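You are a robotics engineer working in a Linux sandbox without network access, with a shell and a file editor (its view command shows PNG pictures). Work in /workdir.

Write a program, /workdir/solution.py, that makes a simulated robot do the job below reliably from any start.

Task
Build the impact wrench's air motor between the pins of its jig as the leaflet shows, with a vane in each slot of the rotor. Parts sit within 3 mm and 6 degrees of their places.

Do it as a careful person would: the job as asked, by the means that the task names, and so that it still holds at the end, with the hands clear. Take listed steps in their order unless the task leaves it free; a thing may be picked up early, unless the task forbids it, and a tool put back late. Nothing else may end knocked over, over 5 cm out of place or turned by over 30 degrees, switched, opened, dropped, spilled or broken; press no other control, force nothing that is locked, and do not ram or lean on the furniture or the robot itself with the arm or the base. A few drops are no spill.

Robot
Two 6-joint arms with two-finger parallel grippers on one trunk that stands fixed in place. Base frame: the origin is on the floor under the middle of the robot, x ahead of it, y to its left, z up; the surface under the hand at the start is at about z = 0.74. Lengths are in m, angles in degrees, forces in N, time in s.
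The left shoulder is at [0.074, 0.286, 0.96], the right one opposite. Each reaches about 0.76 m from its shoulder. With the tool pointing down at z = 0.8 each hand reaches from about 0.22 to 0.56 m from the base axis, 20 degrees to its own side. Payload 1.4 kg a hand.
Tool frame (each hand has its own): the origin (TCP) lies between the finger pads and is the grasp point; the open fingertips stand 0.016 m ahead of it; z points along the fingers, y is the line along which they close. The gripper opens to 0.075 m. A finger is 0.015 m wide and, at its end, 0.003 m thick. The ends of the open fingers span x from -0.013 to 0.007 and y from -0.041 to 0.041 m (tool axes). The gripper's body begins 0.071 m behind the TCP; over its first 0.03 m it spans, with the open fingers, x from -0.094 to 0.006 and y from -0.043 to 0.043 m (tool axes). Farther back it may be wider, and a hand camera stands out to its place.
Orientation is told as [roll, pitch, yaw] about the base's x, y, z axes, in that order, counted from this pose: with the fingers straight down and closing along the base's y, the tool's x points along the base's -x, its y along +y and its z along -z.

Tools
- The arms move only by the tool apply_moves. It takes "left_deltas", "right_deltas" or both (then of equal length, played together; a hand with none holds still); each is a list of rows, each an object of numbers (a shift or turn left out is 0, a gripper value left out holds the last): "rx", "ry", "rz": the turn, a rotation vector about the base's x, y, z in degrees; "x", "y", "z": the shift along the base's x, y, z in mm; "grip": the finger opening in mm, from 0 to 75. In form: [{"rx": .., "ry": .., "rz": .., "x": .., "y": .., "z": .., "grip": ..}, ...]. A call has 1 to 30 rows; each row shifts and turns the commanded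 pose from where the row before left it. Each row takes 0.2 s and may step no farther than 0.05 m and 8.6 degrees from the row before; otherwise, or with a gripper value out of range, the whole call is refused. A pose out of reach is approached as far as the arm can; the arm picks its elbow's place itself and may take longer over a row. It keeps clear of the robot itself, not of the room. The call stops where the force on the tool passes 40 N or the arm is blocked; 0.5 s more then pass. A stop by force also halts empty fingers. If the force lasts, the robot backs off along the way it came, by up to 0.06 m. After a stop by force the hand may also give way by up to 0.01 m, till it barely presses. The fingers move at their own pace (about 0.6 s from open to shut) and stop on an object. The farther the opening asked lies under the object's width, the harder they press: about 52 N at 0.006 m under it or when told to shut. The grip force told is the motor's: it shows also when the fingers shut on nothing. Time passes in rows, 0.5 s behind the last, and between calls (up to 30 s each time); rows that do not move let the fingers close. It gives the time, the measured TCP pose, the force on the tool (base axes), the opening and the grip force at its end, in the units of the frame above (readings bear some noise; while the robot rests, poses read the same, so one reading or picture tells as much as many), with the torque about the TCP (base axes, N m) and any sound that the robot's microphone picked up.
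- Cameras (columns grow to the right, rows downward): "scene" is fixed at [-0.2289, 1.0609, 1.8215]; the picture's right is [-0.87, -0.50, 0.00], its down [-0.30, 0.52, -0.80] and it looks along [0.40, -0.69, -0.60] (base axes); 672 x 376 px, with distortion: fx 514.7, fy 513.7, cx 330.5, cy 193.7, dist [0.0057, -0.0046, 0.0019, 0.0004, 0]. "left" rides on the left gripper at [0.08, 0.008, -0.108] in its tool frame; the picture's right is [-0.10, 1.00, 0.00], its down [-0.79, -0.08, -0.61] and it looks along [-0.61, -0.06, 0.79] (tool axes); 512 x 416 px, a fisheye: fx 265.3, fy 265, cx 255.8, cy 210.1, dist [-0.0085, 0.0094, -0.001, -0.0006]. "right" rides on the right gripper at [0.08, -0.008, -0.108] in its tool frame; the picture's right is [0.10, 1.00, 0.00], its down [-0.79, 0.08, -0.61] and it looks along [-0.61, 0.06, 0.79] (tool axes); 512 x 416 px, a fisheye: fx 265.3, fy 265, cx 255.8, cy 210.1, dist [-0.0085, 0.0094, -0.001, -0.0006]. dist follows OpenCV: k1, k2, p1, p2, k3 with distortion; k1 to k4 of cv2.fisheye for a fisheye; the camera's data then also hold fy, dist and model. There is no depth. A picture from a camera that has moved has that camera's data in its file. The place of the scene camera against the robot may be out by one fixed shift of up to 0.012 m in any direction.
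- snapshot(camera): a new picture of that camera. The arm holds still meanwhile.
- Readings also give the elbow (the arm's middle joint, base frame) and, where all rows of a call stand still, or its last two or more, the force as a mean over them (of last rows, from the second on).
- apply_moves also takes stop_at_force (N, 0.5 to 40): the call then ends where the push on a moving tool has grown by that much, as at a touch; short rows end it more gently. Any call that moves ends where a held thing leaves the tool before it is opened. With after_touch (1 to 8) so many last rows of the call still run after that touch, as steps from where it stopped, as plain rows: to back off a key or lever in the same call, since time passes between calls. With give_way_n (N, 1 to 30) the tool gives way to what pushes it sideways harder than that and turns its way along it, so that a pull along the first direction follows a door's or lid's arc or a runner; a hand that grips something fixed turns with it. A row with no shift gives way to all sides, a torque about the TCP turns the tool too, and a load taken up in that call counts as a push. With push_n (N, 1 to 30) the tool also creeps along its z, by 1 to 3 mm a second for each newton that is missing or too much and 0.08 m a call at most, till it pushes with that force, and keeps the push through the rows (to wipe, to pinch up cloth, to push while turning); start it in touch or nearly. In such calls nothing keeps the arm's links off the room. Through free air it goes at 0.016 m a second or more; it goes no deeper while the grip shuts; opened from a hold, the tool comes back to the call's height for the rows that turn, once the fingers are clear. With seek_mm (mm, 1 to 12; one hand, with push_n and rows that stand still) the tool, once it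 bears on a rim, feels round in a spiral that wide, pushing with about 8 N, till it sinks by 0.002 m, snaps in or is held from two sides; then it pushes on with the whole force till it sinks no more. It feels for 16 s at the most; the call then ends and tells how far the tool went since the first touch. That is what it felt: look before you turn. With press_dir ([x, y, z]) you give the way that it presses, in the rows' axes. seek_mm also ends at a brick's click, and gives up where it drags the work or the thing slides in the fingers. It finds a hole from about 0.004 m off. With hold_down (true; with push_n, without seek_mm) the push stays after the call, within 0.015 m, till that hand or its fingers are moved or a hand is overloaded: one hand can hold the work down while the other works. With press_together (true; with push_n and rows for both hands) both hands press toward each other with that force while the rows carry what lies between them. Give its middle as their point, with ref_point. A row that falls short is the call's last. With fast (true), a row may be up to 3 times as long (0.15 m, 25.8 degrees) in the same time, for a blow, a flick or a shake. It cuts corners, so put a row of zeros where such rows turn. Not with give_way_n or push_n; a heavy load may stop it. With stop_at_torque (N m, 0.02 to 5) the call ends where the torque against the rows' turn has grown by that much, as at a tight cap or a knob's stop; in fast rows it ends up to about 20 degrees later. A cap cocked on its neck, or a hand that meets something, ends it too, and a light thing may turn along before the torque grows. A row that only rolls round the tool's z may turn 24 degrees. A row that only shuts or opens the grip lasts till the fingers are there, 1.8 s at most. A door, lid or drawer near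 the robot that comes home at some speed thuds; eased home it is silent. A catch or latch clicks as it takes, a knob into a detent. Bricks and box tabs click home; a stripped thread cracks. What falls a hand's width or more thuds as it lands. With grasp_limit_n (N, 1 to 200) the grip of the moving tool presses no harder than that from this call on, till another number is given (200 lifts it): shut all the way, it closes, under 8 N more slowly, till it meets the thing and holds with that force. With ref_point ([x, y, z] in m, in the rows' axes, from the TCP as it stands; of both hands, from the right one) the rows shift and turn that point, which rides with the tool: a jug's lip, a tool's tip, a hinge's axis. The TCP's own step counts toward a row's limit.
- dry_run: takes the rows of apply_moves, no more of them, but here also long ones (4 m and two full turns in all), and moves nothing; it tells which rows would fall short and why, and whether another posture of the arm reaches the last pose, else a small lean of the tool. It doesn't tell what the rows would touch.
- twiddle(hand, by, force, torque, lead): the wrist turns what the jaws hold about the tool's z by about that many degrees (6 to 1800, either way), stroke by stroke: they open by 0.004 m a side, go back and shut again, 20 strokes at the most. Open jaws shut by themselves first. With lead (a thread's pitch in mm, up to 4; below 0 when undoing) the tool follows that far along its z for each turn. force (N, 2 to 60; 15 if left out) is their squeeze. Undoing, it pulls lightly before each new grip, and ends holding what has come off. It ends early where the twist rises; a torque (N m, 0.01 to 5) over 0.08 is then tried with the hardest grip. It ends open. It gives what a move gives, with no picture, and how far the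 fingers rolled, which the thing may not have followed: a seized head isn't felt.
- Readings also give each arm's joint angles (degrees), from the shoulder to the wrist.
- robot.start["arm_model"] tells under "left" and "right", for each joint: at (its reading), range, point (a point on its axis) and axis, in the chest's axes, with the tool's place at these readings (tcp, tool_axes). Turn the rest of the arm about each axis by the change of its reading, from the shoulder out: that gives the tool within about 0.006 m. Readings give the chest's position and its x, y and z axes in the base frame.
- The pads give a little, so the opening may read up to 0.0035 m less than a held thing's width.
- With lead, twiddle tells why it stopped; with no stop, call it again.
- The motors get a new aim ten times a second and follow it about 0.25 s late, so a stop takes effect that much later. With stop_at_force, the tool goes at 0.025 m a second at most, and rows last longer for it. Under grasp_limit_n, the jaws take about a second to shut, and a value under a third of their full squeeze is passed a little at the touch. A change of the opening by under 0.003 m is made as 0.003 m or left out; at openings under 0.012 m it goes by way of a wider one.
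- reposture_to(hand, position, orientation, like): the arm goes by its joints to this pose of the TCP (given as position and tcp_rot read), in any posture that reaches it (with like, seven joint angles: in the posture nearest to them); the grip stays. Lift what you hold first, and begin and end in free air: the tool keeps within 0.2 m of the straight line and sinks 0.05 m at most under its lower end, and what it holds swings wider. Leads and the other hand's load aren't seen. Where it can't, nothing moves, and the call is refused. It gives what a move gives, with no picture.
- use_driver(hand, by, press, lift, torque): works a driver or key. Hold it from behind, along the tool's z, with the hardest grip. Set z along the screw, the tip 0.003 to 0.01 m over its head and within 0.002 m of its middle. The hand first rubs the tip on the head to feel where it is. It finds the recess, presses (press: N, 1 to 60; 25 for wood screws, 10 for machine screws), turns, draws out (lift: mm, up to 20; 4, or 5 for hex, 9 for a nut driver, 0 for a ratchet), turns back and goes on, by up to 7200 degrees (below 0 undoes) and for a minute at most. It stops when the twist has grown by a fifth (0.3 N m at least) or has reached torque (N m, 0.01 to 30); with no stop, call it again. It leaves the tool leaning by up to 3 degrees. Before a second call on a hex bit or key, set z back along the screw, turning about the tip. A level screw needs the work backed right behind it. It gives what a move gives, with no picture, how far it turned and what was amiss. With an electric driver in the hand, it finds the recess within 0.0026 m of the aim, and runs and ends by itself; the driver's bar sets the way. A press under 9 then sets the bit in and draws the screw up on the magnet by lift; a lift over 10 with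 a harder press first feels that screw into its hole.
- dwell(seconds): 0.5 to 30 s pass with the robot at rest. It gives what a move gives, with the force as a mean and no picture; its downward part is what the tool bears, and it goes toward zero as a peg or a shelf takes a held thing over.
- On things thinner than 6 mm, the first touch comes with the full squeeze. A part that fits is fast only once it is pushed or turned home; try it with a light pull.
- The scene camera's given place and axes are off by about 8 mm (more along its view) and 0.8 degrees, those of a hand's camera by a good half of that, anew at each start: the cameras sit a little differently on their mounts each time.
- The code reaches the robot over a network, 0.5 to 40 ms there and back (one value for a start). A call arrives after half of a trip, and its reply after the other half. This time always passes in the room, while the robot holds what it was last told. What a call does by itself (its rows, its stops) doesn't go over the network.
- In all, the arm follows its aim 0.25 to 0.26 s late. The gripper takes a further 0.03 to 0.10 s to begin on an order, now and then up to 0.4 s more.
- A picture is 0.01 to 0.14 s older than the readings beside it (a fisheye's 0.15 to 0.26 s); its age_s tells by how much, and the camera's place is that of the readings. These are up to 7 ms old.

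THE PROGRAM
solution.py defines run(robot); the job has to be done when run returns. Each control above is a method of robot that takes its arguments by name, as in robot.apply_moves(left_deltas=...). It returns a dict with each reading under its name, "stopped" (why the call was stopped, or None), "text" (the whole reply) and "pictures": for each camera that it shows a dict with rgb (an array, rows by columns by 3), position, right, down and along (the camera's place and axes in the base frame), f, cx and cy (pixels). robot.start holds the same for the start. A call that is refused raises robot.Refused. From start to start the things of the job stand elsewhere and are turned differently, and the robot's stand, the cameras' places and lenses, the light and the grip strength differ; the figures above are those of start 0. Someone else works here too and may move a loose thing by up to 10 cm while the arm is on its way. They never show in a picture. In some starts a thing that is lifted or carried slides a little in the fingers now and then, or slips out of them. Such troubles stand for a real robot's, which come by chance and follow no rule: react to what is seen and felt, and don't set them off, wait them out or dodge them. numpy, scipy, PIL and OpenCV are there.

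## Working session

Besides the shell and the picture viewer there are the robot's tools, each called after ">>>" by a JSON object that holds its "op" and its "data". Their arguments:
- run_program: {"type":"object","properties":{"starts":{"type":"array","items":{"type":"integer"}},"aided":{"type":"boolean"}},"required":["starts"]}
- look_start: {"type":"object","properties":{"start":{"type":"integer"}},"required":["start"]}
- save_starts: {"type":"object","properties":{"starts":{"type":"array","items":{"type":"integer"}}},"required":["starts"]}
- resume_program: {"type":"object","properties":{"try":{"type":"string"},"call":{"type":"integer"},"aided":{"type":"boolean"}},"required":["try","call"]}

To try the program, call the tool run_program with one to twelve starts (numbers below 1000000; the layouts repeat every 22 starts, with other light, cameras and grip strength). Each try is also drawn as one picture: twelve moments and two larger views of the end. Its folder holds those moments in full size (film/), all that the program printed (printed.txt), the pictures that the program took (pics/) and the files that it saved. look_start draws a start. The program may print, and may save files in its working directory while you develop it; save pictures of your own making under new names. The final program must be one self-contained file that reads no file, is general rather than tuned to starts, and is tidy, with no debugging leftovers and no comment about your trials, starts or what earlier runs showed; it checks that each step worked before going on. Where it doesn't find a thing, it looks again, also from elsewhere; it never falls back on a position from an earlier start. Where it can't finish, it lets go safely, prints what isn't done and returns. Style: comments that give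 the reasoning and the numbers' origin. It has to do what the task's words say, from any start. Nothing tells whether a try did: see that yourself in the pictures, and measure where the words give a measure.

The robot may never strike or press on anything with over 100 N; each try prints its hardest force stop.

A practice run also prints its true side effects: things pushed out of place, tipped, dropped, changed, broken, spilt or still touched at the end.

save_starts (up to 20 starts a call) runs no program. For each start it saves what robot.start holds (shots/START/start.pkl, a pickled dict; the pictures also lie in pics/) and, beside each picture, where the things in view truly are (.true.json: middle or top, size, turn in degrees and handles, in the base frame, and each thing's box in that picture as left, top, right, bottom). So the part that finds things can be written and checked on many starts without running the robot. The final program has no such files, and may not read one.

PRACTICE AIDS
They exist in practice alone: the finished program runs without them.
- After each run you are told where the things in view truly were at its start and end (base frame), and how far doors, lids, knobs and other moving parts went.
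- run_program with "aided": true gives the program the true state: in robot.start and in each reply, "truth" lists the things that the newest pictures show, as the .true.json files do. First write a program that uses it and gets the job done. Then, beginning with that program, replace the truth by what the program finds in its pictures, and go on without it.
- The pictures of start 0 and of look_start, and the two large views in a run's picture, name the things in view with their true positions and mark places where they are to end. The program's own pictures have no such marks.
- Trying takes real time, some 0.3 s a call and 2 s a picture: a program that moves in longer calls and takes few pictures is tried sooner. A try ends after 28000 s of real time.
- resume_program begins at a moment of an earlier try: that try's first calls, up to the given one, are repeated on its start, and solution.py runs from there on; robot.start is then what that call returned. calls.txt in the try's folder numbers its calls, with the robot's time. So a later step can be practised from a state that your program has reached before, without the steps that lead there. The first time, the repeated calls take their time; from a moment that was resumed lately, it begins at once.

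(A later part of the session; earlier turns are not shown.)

```bash
cd /workdir && cat src/50_arm.py src/60_find.py
```

```text
# ---------------------------------------------------------------- moving an arm
# The room's frame is the jig's: the origin lies on the table under its middle, x points away from its label.

class Trouble(Exception):
    """A step did not work out; whoever started it looks again and tries anew."""


FINGERS_DOWN = np.diag([-1.0, 1.0, -1.0])
TABLE = 740.0  # height in the base frame
OPEN = 75.0
PAD = 11.0  # the middle of the pads' ends lies this far ahead of the TCP
OVER_ALL = 100.0  # loads travel this high: the pins and the rotor's shaft end 86 mm above the table


def attitude(yaw, lean):
    """The tool with its fingers closing level. They lean by `lean` from straight down toward the heading `yaw`."""
    angles = np.stack(np.broadcast_arrays(-np.asarray(lean, float), yaw), -1)
    return Rotation.from_euler("yz", angles, degrees=True).as_matrix() @ FINGERS_DOWN


class Calibration:
    """Tells where the tools truly are from where they are read, and learns that from sightings of the jig.

    Offsets of the joints and a sag under gravity explain the readings' error to about 1 mm and 0.25 degrees;
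    the rest is play. They are kept in a Kalman filter, with the place of the robot's base.
    """
    BASE = [25, 25, 4, 0.3, 0.3, 3]
    ARM = [1.5, 1.5, 1.5, 3, 2.5, 1] + [0.7] * 3 + [1, 1, 1, 0.25, 0.25, 0.25]  # offsets, sag, the hand on its flange
    PLAY = np.diag([1.3, 1.3, 1.3, 0.25, 0.25, 0.25]) ** 2

    def __init__(self):
        self.base = Pose(-EZ * TABLE)
        self.covariance = np.diag(self.BASE + 2 * self.ARM) ** 2
        self.values = np.zeros(len(self.covariance))

    def parts(self, arm, values):
        """The base's pose, the arm's offsets and sags, and the hand's pose on its flange."""
        offsets, sag, flange = np.split(values[6:].reshape(2, -1)[int(arm.side == "right")], [6, 9])
        return self.base.moved(values[:3], values[3:6]), offsets, sag, Pose(flange[:3], turn(flange[3:]))

    def error(self, arm, reading, values):
        """The error as two factors: the true pose is first @ reading @ second."""
        base, offsets, sag, flange = self.parts(arm, values)
        joints = arm.chain.inverse(reading.p, reading.R)
        tool, points, axes = arm.chain.forward(joints)
        levers = (np.cross(tool @ [-20, 0, -90] - points[1:4], -EZ) * axes[1:4]).sum(1) / [300, 300, 100]
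        bent = arm.chain.forward(joints + offsets + np.r_[0, sag * levers, 0, 0])[0]
        return base @ bent @ tool.inv(), flange

    def joints(self, arm, p, R):
        """The joints' readings for many tool poses in the room, with the sag as it is over the jig."""
        base, offsets, sag, _ = self.parts(arm, self.values)
        return arm.chain.inverse(base.inv() @ p, base.R.T @ R) - offsets - np.r_[0, sag * [1.4, 0.8, 0.4], 0, 0]

    def true(self, arm, reading, values=None):
        first, second = self.error(arm, reading, self.values if values is None else values)
        return first @ reading @ second

    def reading_for(self, arm, pose):
        reading = self.base.inv() @ pose
        for _ in range(3):
            first, second = self.error(arm, reading, self.values)
            reading = first.inv() @ pose @ second.inv()
        return reading

    def slopes(self, arm, reading):
        """How the jig would seem to move with each of the values."""
        back = self.true(arm, reading).inv()
        return np.column_stack([(self.true(arm, reading, self.values + 0.01 * step) @ back).minus(Pose()) / 0.01
                                for step in np.eye(len(self.values))])

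    def learn(self, arm, reading, jig):
        slopes = self.slopes(arm, reading)
        miss = jig.pose.minus(Pose())
        spread = slopes @ self.covariance @ slopes.T + self.PLAY + np.linalg.inv(jig.information + 1e-3 * np.eye(6))
        # A sighting far from all that was seen before tells more about the moment than about the arm.
        spread *= max(1.0, miss @ np.linalg.solve(spread, miss) / 20)
        gain = self.covariance @ slopes.T @ np.linalg.inv(spread)
        self.values = self.values - gain @ miss
        self.covariance = self.covariance - gain @ slopes @ self.covariance


class Arm:
    def __init__(self, robot, side, calibration):
        self.robot, self.side, self.calibration = robot, side, calibration
        self.outward = 1 if side == "left" else -1
        start = robot.start
        self.chain = Chain(start["arm_model"][side], Pose(1000 * np.array(start["chest position"]), np.transpose(start["chest axes"])))
        self.held, self.squeezed = None, 0.0  # the thing between the fingers, and the opening as they shut on it
        self.take_readings(start)
        self.aim = self.reading  # what the arm was last told, in the terms of its readings
        self.slack = np.zeros(6)  # how far the last picture showed the tool from where that should put it
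        self.told_mount = self.mount = self.reading.inv() @ View(start["pictures"][side]).told
        self.correction = Pose()  # from the calibration's pose of the tool to the one last seen
        self.travelled = True
        self.failed_at = []  # the tool's poses where a step went wrong; other ways are tried first from then on

    def take_readings(self, reply):
        rotation = Rotation.from_euler("xyz", reply[self.side + "_tcp_rot"], degrees=True).as_matrix() @ FINGERS_DOWN
        self.reading = Pose(1000 * np.array(reply[self.side + "_position"]), rotation)
        self.opening = 1000 * reply[self.side + "_grip_width"]
        self.force = np.array(reply[self.side + "_contact_force"])
        if reply.get("stopped"):
            self.aim = self.reading  # the robot goes on from where the tool is
        if self.held and self.opening < self.squeezed / 2:
            thing, self.held = self.held, None
            thing.lose(self.calibration.true(self, self.reading) @ thing.grip)
            raise Trouble(f"the {thing.shape.NAME} has slipped from the fingers")

    @property
    def goal(self):
        """Where the tool should be, going by what it was told."""
        return self.calibration.true(self, self.aim).moved(self.slack[:3], self.slack[3:])

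    def play(self, rows):
        for first in range(0, len(rows), 30):
            reply = self.robot.apply_moves(**{self.side + "_deltas": rows[first:first + 30]})
            self.take_readings(reply)
            if reply["stopped"]:
                raise Trouble(f"the {self.side} arm was stopped ({reply['stopped']})")

    def follow(self, aims, pace, turning=6.0):
        """Goes through these aims by rows of at most `pace` mm and `turning` degrees."""
        rows = []
        for aim in aims:
            step = aim.minus(self.aim)
            for left in range(int(max(np.linalg.norm(step[:3]) / pace, np.linalg.norm(step[3:]) / turning)) + 1, 0, -1):
                row = (aim.minus(self.aim) / left).round(1)  # the robot takes rows in tenths
                rows.append(dict(zip(("x", "y", "z", "rx", "ry", "rz"), row.tolist())))
                self.aim = self.aim.moved(row[:3], row[3:])
        self.play(rows)

    def aim_for(self, pose):
        return self.calibration.reading_for(self, pose.moved(-self.slack[:3], -self.slack[3:]))

    def move(self, *poses, pace=10.0, turning=6.0):
        """A short way through poses in the room."""
        self.follow([self.aim_for(pose) for pose in poses], pace, turning)

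    def come_down(self, pose):
        """Friction and backlash leave each joint up to 0.3 degrees behind, which swallows a small step.
        So a fine move goes by way of a pose above, from which each joint arrives from the same side each time."""
        aim = self.aim_for(pose)
        joints = self.chain.inverse(aim.p + EZ * 10, aim.R)
        swung = self.chain.forward(joints + [0.6, -0.6, -0.2, 0.7, 1.6, -1.5])[0]  # sideways these cancel at the TCP
        self.follow([swung, aim], pace=4)

    def fingers(self, opening):
        self.play([{"grip": float(np.clip(opening, 0, OPEN))}])

    def lowest(self, pose):
        """The height of the lowest point of the hand and its load."""
        points = Hand(self.opening).points
        if self.held:
            points = np.vstack([points, self.held.grip @ self.held.shape.points])
        return (pose @ points)[:, 2].min()

    def within_reach(self, aim, margin=0.5, elbow=Chain.LEAST_ELBOW):
        """An aim in free air, drawn toward the arm's waist till the joints have this margin and the elbow this bend."""
        inward = unit((self.chain.points[0] - aim.p) * [1, 1, 0])
        shifts = np.outer(np.arange(0, 150, 3.0), inward)
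        joints = self.chain.inverse(aim.p + shifts, np.tile(aim.R, (len(shifts), 1, 1)))
        lack = np.maximum(margin - self.chain.room(joints), elbow - joints[:, 2]).clip(0)
        return aim.moved(shifts[lack.round().argmin()])

    def travel(self, pose):
        """Up, across over everything on the table, and down to a pose."""
        start = self.goal
        self.slack, self.correction, self.travelled = np.zeros(6), Pose(), True
        high = lambda at: at.moved(EZ * max(0.0, OVER_ALL - self.lowest(at)))
        first, last = (self.within_reach(self.aim_for(high(at))) for at in (start, pose))
        ends = [self.chain.inverse(aim.p, aim.R) for aim in (first, last)]
        count = int(max(np.linalg.norm(last.p - first.p) / 28, np.abs(ends[1] - ends[0]).max() / 6)) + 1
        across = []
        for share in np.arange(count + 1) / count:
            # Turning as the joints would keeps them within their ranges.
            aim = Pose(first.p + share * (last.p - first.p), self.chain.forward(ends[0] + share * (ends[1] - ends[0]))[0].R)
            # On the move, an elbow that is nearly straight overshoots to its end.
            across.append(self.within_reach(self.aim_for(high(self.calibration.true(self, aim))), 4, 48))
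        self.follow([first, *across, last, self.aim_for(pose)], pace=30, turning=8)
        # In free air the tool trails its aim by 3 mm at most. More shows that a row fell short, and the robot went on from there.
        for most in (4, 4, 12):
            if np.abs(self.reading.minus(self.aim) * [1, 1, 1, 2, 2, 2]).max() < most:
                return
            self.aim = self.reading
            self.move(pose)
        raise Trouble(f"the {self.side} arm doesn't get to where it is to go")

    def park(self):
        """Out of the other arm's way, beside its own shoulder."""
        pose = self.calibration.true(self, Pose([260, 400 * self.outward, TABLE + 250], attitude(20 * self.outward, 0)))
        if np.linalg.norm(pose.p - self.goal.p) > 60:
            self.travel(pose)

# ---------------------------------------------------------------- finding the things
# The colours' bounds (see View.colours) lie between the green table's and the things', in any light.

# Shares of a shape's edges that must be there. True fits reach 0.55 to 0.85, the best false one
# of a wide search hardly 0.4, and a fit to the place that a thing has left 0.3 at the most.
STILL_THERE, SEEN, CLEARLY = 0.35, 0.42, 0.56
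WORK_AREA = (-320, -340), (460, 760)  # corner and size: all that the arms reach around the jig


def not_table(red, blue, light):
    return (red > 0.1) | (blue > 0.12) | (light < -0.7)


def wood(red, blue, light):
    return (red > 0.06) & (red - blue > 0.15)  # wide, since a bright picture clips its red


def jig_blue(red, blue, light):
    return blue - 0.5 * red > 0.15


def colour_at(view, points):
    return np.median(view.sample(view.colours, view.pixels(points)), axis=0)


def trusted(found, count):
    """A fit of fewer edges than this may be chance."""
    return found if found.count >= count else Fit(found.pose)


def find_jig(view):
    """Before the jig is known, the room's frame is the robot's."""
    spots = Plan([view], (280, -250), (440, 560), 6, [], jig_blue).spots(Jig(), range(-40, 41, 10), 3)
    return best(trusted(search(view, Jig(), [spot.moved(by=EZ * yaw) for yaw in (-7, 0, 7)], [20, 20, 12, 3, 3, 20]), 150)
                for spot in spots)


def likely_spots(views, shape, known):
    """Where on the table a blob has about this shape's size and is not yet accounted for."""
    if isinstance(shape, Leaflet):
        return [Pose(EX * 120)]
    if isinstance(shape, Rack):
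        return Plan(views, *WORK_AREA, shape.HEIGHT, known, wood).spots(shape, range(0, 180, 6), 5)
    if isinstance(shape, Ring):
        return Plan(views, *WORK_AREA, 0.9 * shape.HEIGHT, known, not_table).spots(shape, [0], 6)
    # The rotor mirrors the table, so its blob may be fainter than many others.
    return [spot for spot in Plan(views, *WORK_AREA, 24, known, not_table).spots(shape, [0], 14)
            if clearance(spot.p[None] + EZ * 18, known) > 4]


def clearance(points, known):
    return min(shape.gap(pose.inv() @ points).min() for shape, pose in known)


def find_leaflet(view, shape, spot, known):
    poses = [spot.moved(EX * x, EZ * yaw) for x in (-45, -15, 15, 45) for yaw in (-6, 0, 6)]
    found = trusted(search(view, shape, poses, [15, 0.1, 0.1, 0.1, 0.1, 4], known, keep=1), 60)
    return Fit(upright(found.pose.p * EX, found.pose.yaw), found.score, found.count)


def right_shade(view, shape, pose):
    """The two end plates are of one size, but the black one is darker than the table and the bronze one is not."""
    if not isinstance(shape, (BlackPlate, BronzePlate)):
        return True
    return (colour_at(view, pose @ arc(20, shape.HEIGHT)[:, :3])[2] < -0.12) == isinstance(shape, BlackPlate)


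def find_ring(view, shape, spot, known):
    found = locate(view, shape, [spot], [15, 15, 3, 1, 1, 30], known, pixels_for(view, spot.p, 16))
    return trusted(found, 130) if right_shade(view, shape, found.pose) else Fit(found.pose)


def find_rack(view, shape, spot, known):
    poses = [spot.moved(by=EZ * yaw) for yaw in (-5, 0, 5)]
    found = trusted(search(view, shape, poses, [15, 15, 3, 1, 1, 8], known, pixels_for(view, spot.p, 20)), 100)
    quarters = [rectangle(*sorted((10 * a, 46 * a)), *sorted((15 * b, 76 * b)), shape.HEIGHT) for a in (-1, 1) for b in (-1, 1)]
    if not all(wood(*colour_at(view, found.pose @ quarter[:, :3])) for quarter in quarters):
        return Fit(found.pose)
    # Both ends have the same outline; the vanes, redder than the wood, tell them apart.
    redness = lambda pose: sum(colour_at(view, pose @ line((x, y, 22), (x, y, 42))[:, :3])[0] for x, y, _ in shape.SLOTS)
    return Fit(max((found.pose @ upright((0, 0, 0), yaw) for yaw in (0, 180)), key=redness), found.score, found.count)


def find_standing_rotor(view, shape, spot, known):
    """In the rack's hole, or on its stub."""
    pose = upright(np.r_[spot.p[:2], max(spot.p[2], shape.STUB)])
    return trusted(locate(view, shape, [pose], [12, 12, 3, 1.5, 1.5, 30], known, pixels_for(view, spot.p, 22)), 150)


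def grain(views, middle, count):
    """The few directions, level or sloping, along which most edges near a point run in all these views."""
    steps = np.arange(-18, 19, 1.5)
    points = middle + np.stack(np.meshgrid(steps, steps, [0, 10]), -1).reshape(-1, 3)
    ways, slopes = np.meshgrid(np.arange(-88, 92, 4), np.arange(-40, 41, 5), indexing="ij")
    directions = (attitude(ways.ravel(), slopes.ravel()) @ -EX).reshape(ways.shape + (3,))
    votes = 0
    for view in views:
        change = np.column_stack([view.sample(slope, view.pixels(points)).mean(1) for slope in view.slopes])
        weight = np.minimum(np.linalg.norm(change, axis=1), 15)
        # Seen from the camera, a direction along its line of sight would fit every edge.
        seen = unit(directions - (directions @ unit(middle - view.pose.p))[..., None] * unit(middle - view.pose.p))
        votes = votes + np.log(np.exp(-0.5 * (seen @ unit(view.per_mm(points, change)).T / 0.07) ** 2) @ weight + 1)
    peaks = np.argwhere(votes == cv2.dilate(votes, np.ones((7, 7))))
    return directions[tuple(peaks[np.argsort(-votes[tuple(peaks.T)])[:count]].T)]


def resting_poses(views, shape, point):
    """The poses in which a thing may have come to rest around a point of the table, or of something on it."""
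    if isinstance(shape, Rotor):
        axes = [end * axis for axis in grain(views, point + EZ * shape.RADIUS, 2) for end in (1, -1)]
        turns = [turn_onto(EZ, axis) @ turn(EZ * spin) for axis in axes + [EZ] for spin in (0, 15, 30, 45)]
    else:
        turns = [np.eye(3)] + [turn(tilt * level(way)) for tilt in (15, 30, 45) for way in np.arange(0, 360, 900 / tilt)]
    if isinstance(shape, Cylinder):  # its ends are alike: the one toward the robot is taken for the top; it rolls onto its thick wall
        turns += [turn(EZ * way) @ turn(EX * 90) for way in range(-180, 0, 10)]
    return [on_table(shape, Pose(point, R) @ Pose(-EZ * shape.HEIGHT / 2)).moved(EZ * point[2]) for R in turns]


def fallen(shape):
    """A fallen ring's faces mirror other things than an upright one's, so its outline may have edges of any kind."""
    if not isinstance(shape, Ring):
        return shape
    return Only(shape, lambda eye: np.c_[shape.outline(eye)[:, :6], np.full(len(shape.outline(eye)), ANY)])


def rests(shape, pose, known):
    """Whether a thing at this pose touches something and its core is sunk into nothing, as far as a first sighting tells."""
    points = pose @ shape.points
    core = 0.7 * points + 0.3 * points.mean(0)
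    gap = lambda some: min(clearance(some, known), some[:, 2].min())
    return gap(points) < 8 and gap(core) > -4


def find_fallen(views, shape, spot, known):
    """A thing that may lie or lean any way, also on another one. That takes views from several sides."""
    heights = np.arange(0, 90, 2.0)
    around = spot.p * [1, 1, 0] + heights[:, None] * EZ
    top = heights[np.min([other.gap(pose.inv() @ around) for other, pose in known], axis=0) < 20].max(initial=0) - 18
    rough, spread = fallen(shape), [15, 15, 8, 8, 8, 8]
    starts = [slide_in_views(views, rough, pose) for height in np.arange(0, max(top, 0) + 12, 20)
              for pose in resting_poses(views, shape, spot.p * [1, 1, 0] + EZ * height)]
    fits = ranked([fit(views, rough, start.pose, spread, known, (5, 4, 3, 2.5)) for start in ranked(starts, 16)], 4)
    poses = [found.pose for found in fits]
    if isinstance(shape, Ring):
        poses = [turned for pose in poses[:2] for view in views for turned in spin_to_marks(view, shape, pose, known, keep=1)]
    else:
        poses += [pose @ Pose(EZ * shape.HEIGHT, turn(EX * 180)) for pose in poses]

    def judged(pose):
        """Each view gets a fit of its own. Only the rotor's ends tell which way round it lies, so they count extra."""
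        pose = fit(views, shape, pose, spread, known, (3, 2.5, 2)).pose
        parts = [shape, Only(shape, shape.ends) if isinstance(shape, Rotor) else rough]
        fits = [[fit(view, part, pose, [1] * 6, known, (2, 1.2)) for view in views] for part in parts]
        score = np.mean([sum(one.score * one.count for one in some) / (sum(one.count for one in some) + 8) for some in fits])
        return Fit(pose, score * (rests(shape, pose, known) and right_shade(views[0], shape, pose)))

    return best(judged(pose) for pose in poses)


FINDERS = {Leaflet: find_leaflet, BlackPlate: find_ring, BronzePlate: find_ring, Cylinder: find_ring,
           Rack: find_rack, Rotor: find_standing_rotor}


def along_slot(pose):
    """Points on the rotor's top, three abreast and 0.1 mm apart, in the slot along its x: from where even
    a vane that has slid right out lies, to just past the cylinder's wall."""
    wall = Cylinder.BORE + Cylinder.BORE_AT[1] * np.cos(np.radians(pose.yaw))
    radii = np.arange(13, wall + 1.2, 0.1)
    return radii, pose @ np.array([[(r, y, Rotor.HEIGHT) for y in (-0.6, 0, 0.6)] for r in radii])


def slot_shows(view, pose, known):
    points = along_slot(pose)[1][::5, 1]
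    return view.shows(view.pixels(points)).all() and not hidden(points + EZ * 0.5, view.pose.p, view.hand + known, 0.4).any()


def vane_off_hub(view, pose):
    """How far the vane in that slot has slid out from the hub, going by where its red ends; None if the slot is empty.
    Deep shadow may be as red as a vane, so a fifth of the lightness is added: that gives under 0.12, or over 0.33."""
    radii, points = along_slot(pose)
    red, _, light = view.sample(view.colours, view.pixels(points[radii < 16.5].reshape(-1, 3))).T
    if np.percentile(red, 65) + 0.2 * np.median(light) < 0.22:
        return None
    redness = view.sample(view.rgb, view.pixels(points)).mean(1) @ [1, -1, 0]
    fall = (redness[:-10] - redness[10:]) * (radii[5:-5] > 16.8)
    return radii[5 + fall.argmax()] - Rotor.SLOT_R - 2 * Vane.HALF_X
```

```bash
cd /workdir && cat src/70_bench.py
```

```text
# ---------------------------------------------------------------- what the robot knows of the bench

ON_BLACK = Jig.SEAT + 12
ON_CYLINDER = ON_BLACK + Cylinder.HEIGHT


class Thing:
    """`pose` is where it was last seen, in the room. While a hand holds it, `grip` is its pose in the tool frame.
    `seat` is a part's place in the jig or a vane's in the rack; while it sits there, that is its `holder`."""

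    def __init__(self, shape, seat=None, holder=None):
        self.shape, self.seat, self.holder = shape, seat, holder
        self.pose = self.grip = self.last = None

    def lose(self, where=None):
        """Its place is no longer known; the last one tells where to look first."""
        self.last, self.pose, self.grip = where or self.pose or self.last, None, None


def play_in_grip(thing):
    """The covariance of a held thing's pose in the tool frame. The pads centre it and square it;
    it may slide along them, swing about the line between them, and a round thing may roll."""
    if isinstance(thing.shape, Vane):  # seen edge on, only its sliding lengthwise can be told
        return covariance([0.1, 0.4, 0.1, 0.5, 0.1, 0.3]) + along(3 * thing.grip.R[:, 2], np.zeros(3))
    return covariance([3, 0.4, 3, 0.5, 4, 0.5]) + along(np.zeros(3), 4 * thing.grip.R[:, 2])


class Bench:
    # Where each arm looks over the table from: the distance from its waist, the heading toward
    # the robot's middle, the height and the lean. The leaflet stays clear of the hand at that height.
    LOOKOUTS = [(320, 10, 240, 0), (440, 8, 230, 10), (450, 33, 220, 10), (370, 38, 230, 3)]
    OTHERWISE = [(0, 0), (25, 6), (15, -7)]  # each new survey looks from a little elsewhere: nearer, and aside

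    def __init__(self, robot):
        self.robot, self.calibration = robot, Calibration()
        self.arms = [Arm(robot, side, self.calibration) for side in ("left", "right")]
        self.jig, self.leaflet, self.rack = Thing(Jig()), Thing(Leaflet()), Thing(Rack())
        self.black, self.cylinder = Thing(BlackPlate(), EZ * Jig.SEAT), Thing(Cylinder(), EZ * ON_BLACK)
        self.rotor, self.bronze = Thing(Rotor(), EZ * ON_BLACK), Thing(BronzePlate(), EZ * ON_CYLINDER)
        self.vanes = [Thing(Vane(), slot, self.rack) for slot in Rack.SLOTS]  # those not yet in the rotor
        self.overview, self.table, self.surveys = [], None, 0

    @property
    def things(self):
        return [self.jig, self.leaflet, self.rack, self.bronze, self.black, self.cylinder, self.rotor] + self.vanes

    def known(self, *but):
        """The (shape, pose) of the things that stand at known places."""
        return [(thing.shape, thing.pose) for thing in self.things if thing.pose and not thing.grip and thing not in but]

    def travel(self, arm, pose):
        for other in self.arms:
            if other is not arm:
                other.park()
        arm.travel(pose)

    def picture(self, arm):
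        arm.take_readings(self.robot.dwell(seconds=0.5))  # a picture is up to 0.26 s old
        return self.robot.snapshot(camera=arm.side)["pictures"][arm.side]

    def look(self, arm, load_free=True):
        """Takes a picture. That shows where the tool truly is, if the jig is in it, and how a held thing
        sits in the hand, if that hangs free of other things' edges."""
        view = View(self.picture(arm))
        expected = self.calibration.true(arm, arm.reading)
        tool, carried = arm.correction @ expected, [(Hand(arm.opening), Pose())]
        if arm.held and load_free:
            view.place(Pose(), arm.mount, carried)
            self.measure_grip(view, arm.held, [(shape, tool.inv() @ pose) for shape, pose in self.known()])
        if arm.held:
            carried.append((arm.held.shape, arm.held.grip))
        view.place(tool, arm.mount, carried)
        self.sight_jig(view, arm, arm.reading, carried, 8 if arm.travelled else 4)
        arm.correction = view.tool @ expected.inv()
        arm.slack = view.tool.minus(self.calibration.true(arm, arm.aim))
        arm.travelled = False
        return view

    def sight_jig(self, view, arm, reading, carried, error):
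        """Corrects a view's pose, which may be off by `error` mm, by the jig in it, or else by the cylinder that sits in that."""
        spread = [error, error, error, error / 5, error / 5, error / 5]
        for anchor in [self.jig] + [self.cylinder] * (self.cylinder.holder is self.jig):
            pose = anchor.pose
            found = search(view, anchor.shape, [pose], spread, self.known(anchor), pixels_for(view, pose.p, 1.5 * error))
            view.anchored = found.score > SEEN and found.count > 100
            if view.anchored:
                if arm.travelled and anchor is self.jig:
                    self.calibration.learn(arm, reading, found)
                view.place(pose @ found.pose.inv() @ view.tool, arm.mount, carried)
                return

    def measure_grip(self, view, thing, others):
        spread = play_in_grip(thing)
        found = fit(view, thing.shape, thing.grip, spread, others)
        if found.score < CLEARLY and thing.shape.SYMMETRY:
            swung = [Pose(EZ * PAD, turn(EY * angle)) @ Pose(-EZ * PAD) @ thing.grip for angle in range(-40, 41, 10)]
            anew = locate(view, thing.shape, swung, spread, others, 24, within=15)
            if anew.score * min(anew.count, found.count) > (found.score + 0.08) * found.count:
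                found = anew
        if found.score > SEEN:
            thing.grip = found.pose

    def see(self, view, thing, error=5.0, within=15.0):
        """Finds a thing anew within about `error` mm and `within` degrees of its last place; tells whether it was there."""
        if thing is self.jig:
            return view.anchored
        if thing.holder is self.jig:
            return self.see_seated(view, thing, within)
        if thing.holder is self.rack:  # a vane alone is too small and too like its neighbours
            return self.see(view, self.rack, error) and self.shows_vane(view, thing) is not False
        racked = [vane for vane in self.vanes if vane.holder is thing]
        shape, pose = Rack([vane.seat for vane in racked]) if racked else thing.shape, thing.pose
        spread = [error, error, error / 2, 1, 1, 4]
        if pose.tilt > 10:  # one picture doesn't tell how far off a fallen thing is, nor how it slopes along the line of sight
            sight, shape = unit(pose @ (EZ * shape.HEIGHT / 2) - view.pose.p), fallen(shape)
            spread = covariance([error] * 3 + [0.1] * 3) - along(0.9999 * error * sight, np.zeros(3))
            spread += along(np.zeros(3), 5 * sight) + along(np.zeros(3), 5 * pose.R[:, 2])
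        found = locate(view, shape, [pose], spread, self.known(thing, *racked), pixels_for(view, pose.p, 1.5 * error), within)
        if found.score < STILL_THERE or found.count < 30:
            return False
        self.note(thing, found.pose)
        return True

    def note(self, thing, pose):
        thing.pose = pose
        for vane in self.vanes:
            if vane.holder is thing:
                vane.pose = pose @ Pose(vane.seat)

    def see_seated(self, view, thing, within=180):
        """Tells whether a part is at its place in the jig."""
        pose, spread, others = upright(thing.seat, thing.pose.yaw if thing.pose else 0), [1, 1, 0.4, 0.2, 0.2, 4], self.known(thing)
        # In the stack, rims lie close to each other, and a search by the outline may slip to a neighbour's.
        found = best([fit(view, thing.shape, pose, spread, others),
                      locate(view, thing.shape, [pose], spread, others, pixels_for(view, pose.p, 4.5), within)])
        if found.score < SEEN or found.count < 30 or np.linalg.norm(found.pose.p - thing.seat) > 2.5:
            return False
        thing.pose, thing.holder = found.pose, self.jig
        return True

    def shows_vane(self, view, vane):
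        """Whether a vane stands in its slot of the rack (a score of 0.3 or more; an empty slot has under 0.1), or None if hidden."""
        found = fit(view, vane.shape, self.rack.pose @ Pose(vane.seat), [0.7, 0.7, 0.7, 0.5, 0.5, 1], self.known(vane), (2, 1.5, 1.2))
        return bool(found.score > 0.15) if found.count > 30 else None

    def survey(self):
        """Looks over the table with both hands, and learns the arms' errors from the jig in these pictures."""
        shots, (back, aside) = [], self.OTHERWISE[self.surveys % len(self.OTHERWISE)]
        self.surveys += 1
        for arm in self.arms:
            for distance, inward, height, lean in self.LOOKOUTS:
                yaw = -(inward + aside) * arm.outward
                place = arm.chain.points[0] * [1, 1, 0] + (distance - back) * level(yaw) + EZ * (TABLE + height)
                self.travel(arm, self.calibration.true(arm, arm.within_reach(Pose(place, attitude(yaw, lean)))))
                if arm.opening < OPEN - 2:
                    arm.fingers(OPEN)
                shots.append((arm, self.picture(arm), arm.reading))
            if arm.mount is arm.told_mount:
                found = best(measure_mount(picture, arm.told_mount) for _, picture, _ in shots[-2:])
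                if found.score < CLEARLY:
                    raise Trouble(f"the {arm.side} camera doesn't show its fingers")
                arm.mount = found.pose
        carried = [(Hand(OPEN), Pose())]
        views = [(View(picture), arm, reading) for arm, picture, reading in shots]
        place = lambda view, arm, reading: view.place(self.calibration.true(arm, reading), arm.mount, carried)
        if not self.jig.pose:
            for shot in views:
                place(*shot)
            found = best(find_jig(view) for view, _, _ in views[1:3] + views[5:7])
            if found.score < SEEN:
                raise Trouble("the jig is not to be found")
            self.calibration.base = upright(found.pose.p * [1, 1, 0], found.pose.yaw).inv() @ self.calibration.base
            self.jig.pose = Pose()
        for shot in sorted(views, key=lambda shot: np.linalg.norm(self.calibration.true(*shot[1:]).p)):
            place(*shot)
            self.sight_jig(*shot, carried, 25)
        for shot in views:
            place(*shot)
        self.overview = [view for view, _, _ in views]
        self.table = Plan(self.overview, *WORK_AREA, 10, [], not_table)
        loose = [thing for thing in self.things[2:] if thing.holder is not self.jig]
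        for thing in loose:
            thing.lose()
        for thing in [self.leaflet] * (not self.leaflet.pose) + loose:
            if thing not in self.vanes and not self.find(thing):
                raise Trouble(f"the {thing.shape.NAME} is not to be found")
            if thing in self.vanes and not thing.holder:  # it was set down on the table
                thing.pose = on_table(thing.shape, thing.last)
                if not self.see(self.inspect(thing.pose.p), thing):
                    thing.lose()

    def find(self, thing):
        """Looks for a thing in the overview and, where that leaves a doubt, from close up."""
        finder, known, last = FINDERS[type(thing.shape)], self.known(thing), thing.last
        spots, found = likely_spots(self.overview, thing.shape, known), Fit(Pose())
        if thing is self.rack and last:
            spots.insert(0, last)
        if thing is self.rotor:  # likeliest in its rack, or near where it last was
            hole = self.rack.pose @ Pose(np.r_[Rack.HOLE, Rack.HEIGHT])
            spots = [hole] + sorted(spots, key=lambda spot: np.linalg.norm((spot.p - (last or hole).p)[:2]))[:4]
        for spot in spots:
            middle = spot.p + EZ * 15
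            clear = [view for view in self.overview
                     if view.shows(view.pixels(middle), 20) and not hidden(middle[None], view.pose.p, view.hand, 5)[0]]
            clear.sort(key=lambda view: np.linalg.norm(view.pose.p - middle))
            found = best([found] + [finder(view, thing.shape, spot, known) for view in clear[:3]])
            if found.score > CLEARLY:
                break
        if found.score < CLEARLY and thing is not self.leaflet:
            found = self.find_close_up(thing, spots[thing is self.rotor:], found)
        if found.score < SEEN:
            return False
        # With few vanes left the rack's ends look alike, but nobody turns it round.
        reversed_ = thing is self.rack and last and abs(wrap(found.pose.yaw - last.yaw)) > 90
        self.note(thing, found.pose @ upright((0, 0, 0), 180) if reversed_ else found.pose)
        return True

    def find_close_up(self, thing, spots, guess):
        """Goes from place to place. A part that has fallen on the jig or the rack leaves no blob, so these are searched too."""
        finder, known = FINDERS[type(thing.shape)], self.known(thing)
        places = [[guess.pose]] * bool(guess.score > SEEN) + [[spot] for spot in spots]
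        if thing is not self.rack:
            on_rack = [self.rack.pose @ Pose((x, y, 0)) for y in (55, 5, -45) for x in (-23, 23)]
            places += [[Pose()], on_rack] if thing is self.rotor else [[Pose()]]
        if thing.last:
            places.sort(key=lambda place: np.linalg.norm((place[0].p - thing.last.p)[:2]) + 60 * all(place[0] is not spot for spot in spots))
        for place in places:
            middle = np.mean([spot.p for spot in place], axis=0)
            views = [self.inspect(middle)]
            found = finder(views[0], thing.shape, place[0], known)
            found.score *= rests(thing.shape, found.pose, known)
            if found.score < CLEARLY and thing is not self.rack:
                for _ in range(2):
                    views.append(self.inspect(middle, views))
                found = best(find_fallen(views, thing.shape, spot, known) for spot in place)
            if found.score > SEEN:
                return found
        return Fit(Pose())

    def free_spots(self, radius, near, count):
        """Places on the table with nothing within `radius`, well apart, the nearest to a point first."""
        steps = np.arange(-radius, radius + 1, Plan.CELL)
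        points = self.table.points * [1, 1, 0]
        taken = ~self.table.seen | (self.table.marked > 0.5)
        free = cv2.filter2D(taken.astype(np.float32), -1, (np.hypot(*np.meshgrid(steps, steps)) <= radius).astype(np.float32)) < 8
        for shape, pose in self.known():
            free &= shape.gap(pose.inv() @ (points + EZ * 3)) > radius
        points, spots = points[free], []
        while len(points) and len(spots) < count:
            spots.append(points[np.linalg.norm(points - near, axis=1).argmin()])
            points = points[np.linalg.norm(points - spots[-1], axis=1) > 45]
        return spots

    def inspect(self, point, before=()):
        """A view of a place on the table from as near as is safe, and from another side than those before."""
        yaws, leans, back, aside = (grid.ravel() for grid in np.meshgrid(range(-100, 101, 10), range(0, 51, 10), (0, 40, 110), (-40, 0, 40)))
        R = attitude(yaws, leans)
        p = point * [1, 1, 0] + EZ * (OVER_ALL + 18) + back[:, None] * (attitude(yaws, 0) @ EX) + aside[:, None] * R[..., 1]
        sights = heading((point - p - R @ self.arms[0].mount.p).T)
        apart = np.min([np.abs(wrap(sights - heading(point - view.pose.p))) for view in before] + [60 + 0 * yaws], axis=0)
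        merits = np.array([self.ease(arm, p, R, [OPEN], [0], self.known()) for arm in self.arms])
        merits += 0.7 * apart - 0.2 * leans - 0.1 * np.abs(yaws) - 0.15 * back - 0.2 * np.abs(aside)
        if merits.max() == -np.inf:
            raise Trouble("a place on the table is out of reach")
        side, choice = np.unravel_index(merits.argmax(), merits.shape)
        self.travel(self.arms[side], Pose(p[choice], R[choice]))
        return self.look(self.arms[side])

    def ease(self, arm, p, R, openings, lifts, obstacles):
        """How well each of many tool poses suits: -inf if a joint or something around forbids it.
        The joints must also allow the poses that lie higher by `lifts`."""
        room = np.min([arm.chain.room(self.calibration.joints(arm, p + EZ * lift, R)) for lift in lifts], axis=0)
        ease, usable = np.full(len(p), -np.inf), np.flatnonzero(room > 3)
        hands = [Hand(opening, whole=True) for opening in openings]
        for first in range(0, len(usable), 200):  # a few at a time, to spare memory
            some = usable[first:first + 200]
            ease[some] = np.minimum(room[some], 15) + np.min([self.leeway(hand, p[some], R[some], obstacles) for hand in hands], axis=0)
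        for pose in arm.failed_at:
            ease -= 25 * (np.linalg.norm(p - pose.p, axis=1) < 50) * (np.linalg.norm(turn_of(R @ pose.R.T), axis=1) < 8)
        return ease

    def leeway(self, hand, p, R, obstacles):
        """Rates how clear of everything a hand is at each of these poses."""
        points = hand.points @ R.transpose(0, 2, 1) + p[:, None]
        gap = (points[..., 2] * np.where(hand.points[:, 2] > 0, 3, 1)).min(1)  # the tips may come close to the table
        around = np.vstack([pose @ shape.points for shape, pose in obstacles])
        around = around[np.linalg.norm(around[:, None] - p[None, ::7], axis=2).min(1) < 200]
        gap = np.minimum(gap, hand.gap((around - p[:, None]) @ R).min(1, initial=np.inf))
        for shape, pose in obstacles:
            gap = np.minimum(gap, shape.gap(pose.inv() @ points).min(1) - (3 if isinstance(shape, Leaflet) else 0))
        # Other things on the bench are not modelled: the hand's bulk should keep above them.
        bulk = points[:, hand.points[:, 2] < -30]
        risk = (self.table.at(self.table.marked, bulk) * np.clip(55 - bulk[..., 2], 0, 20)).max(1)
        return np.where(gap > 1, 3 * np.minimum(gap, 5) - 0.5 * risk, -np.inf)
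```

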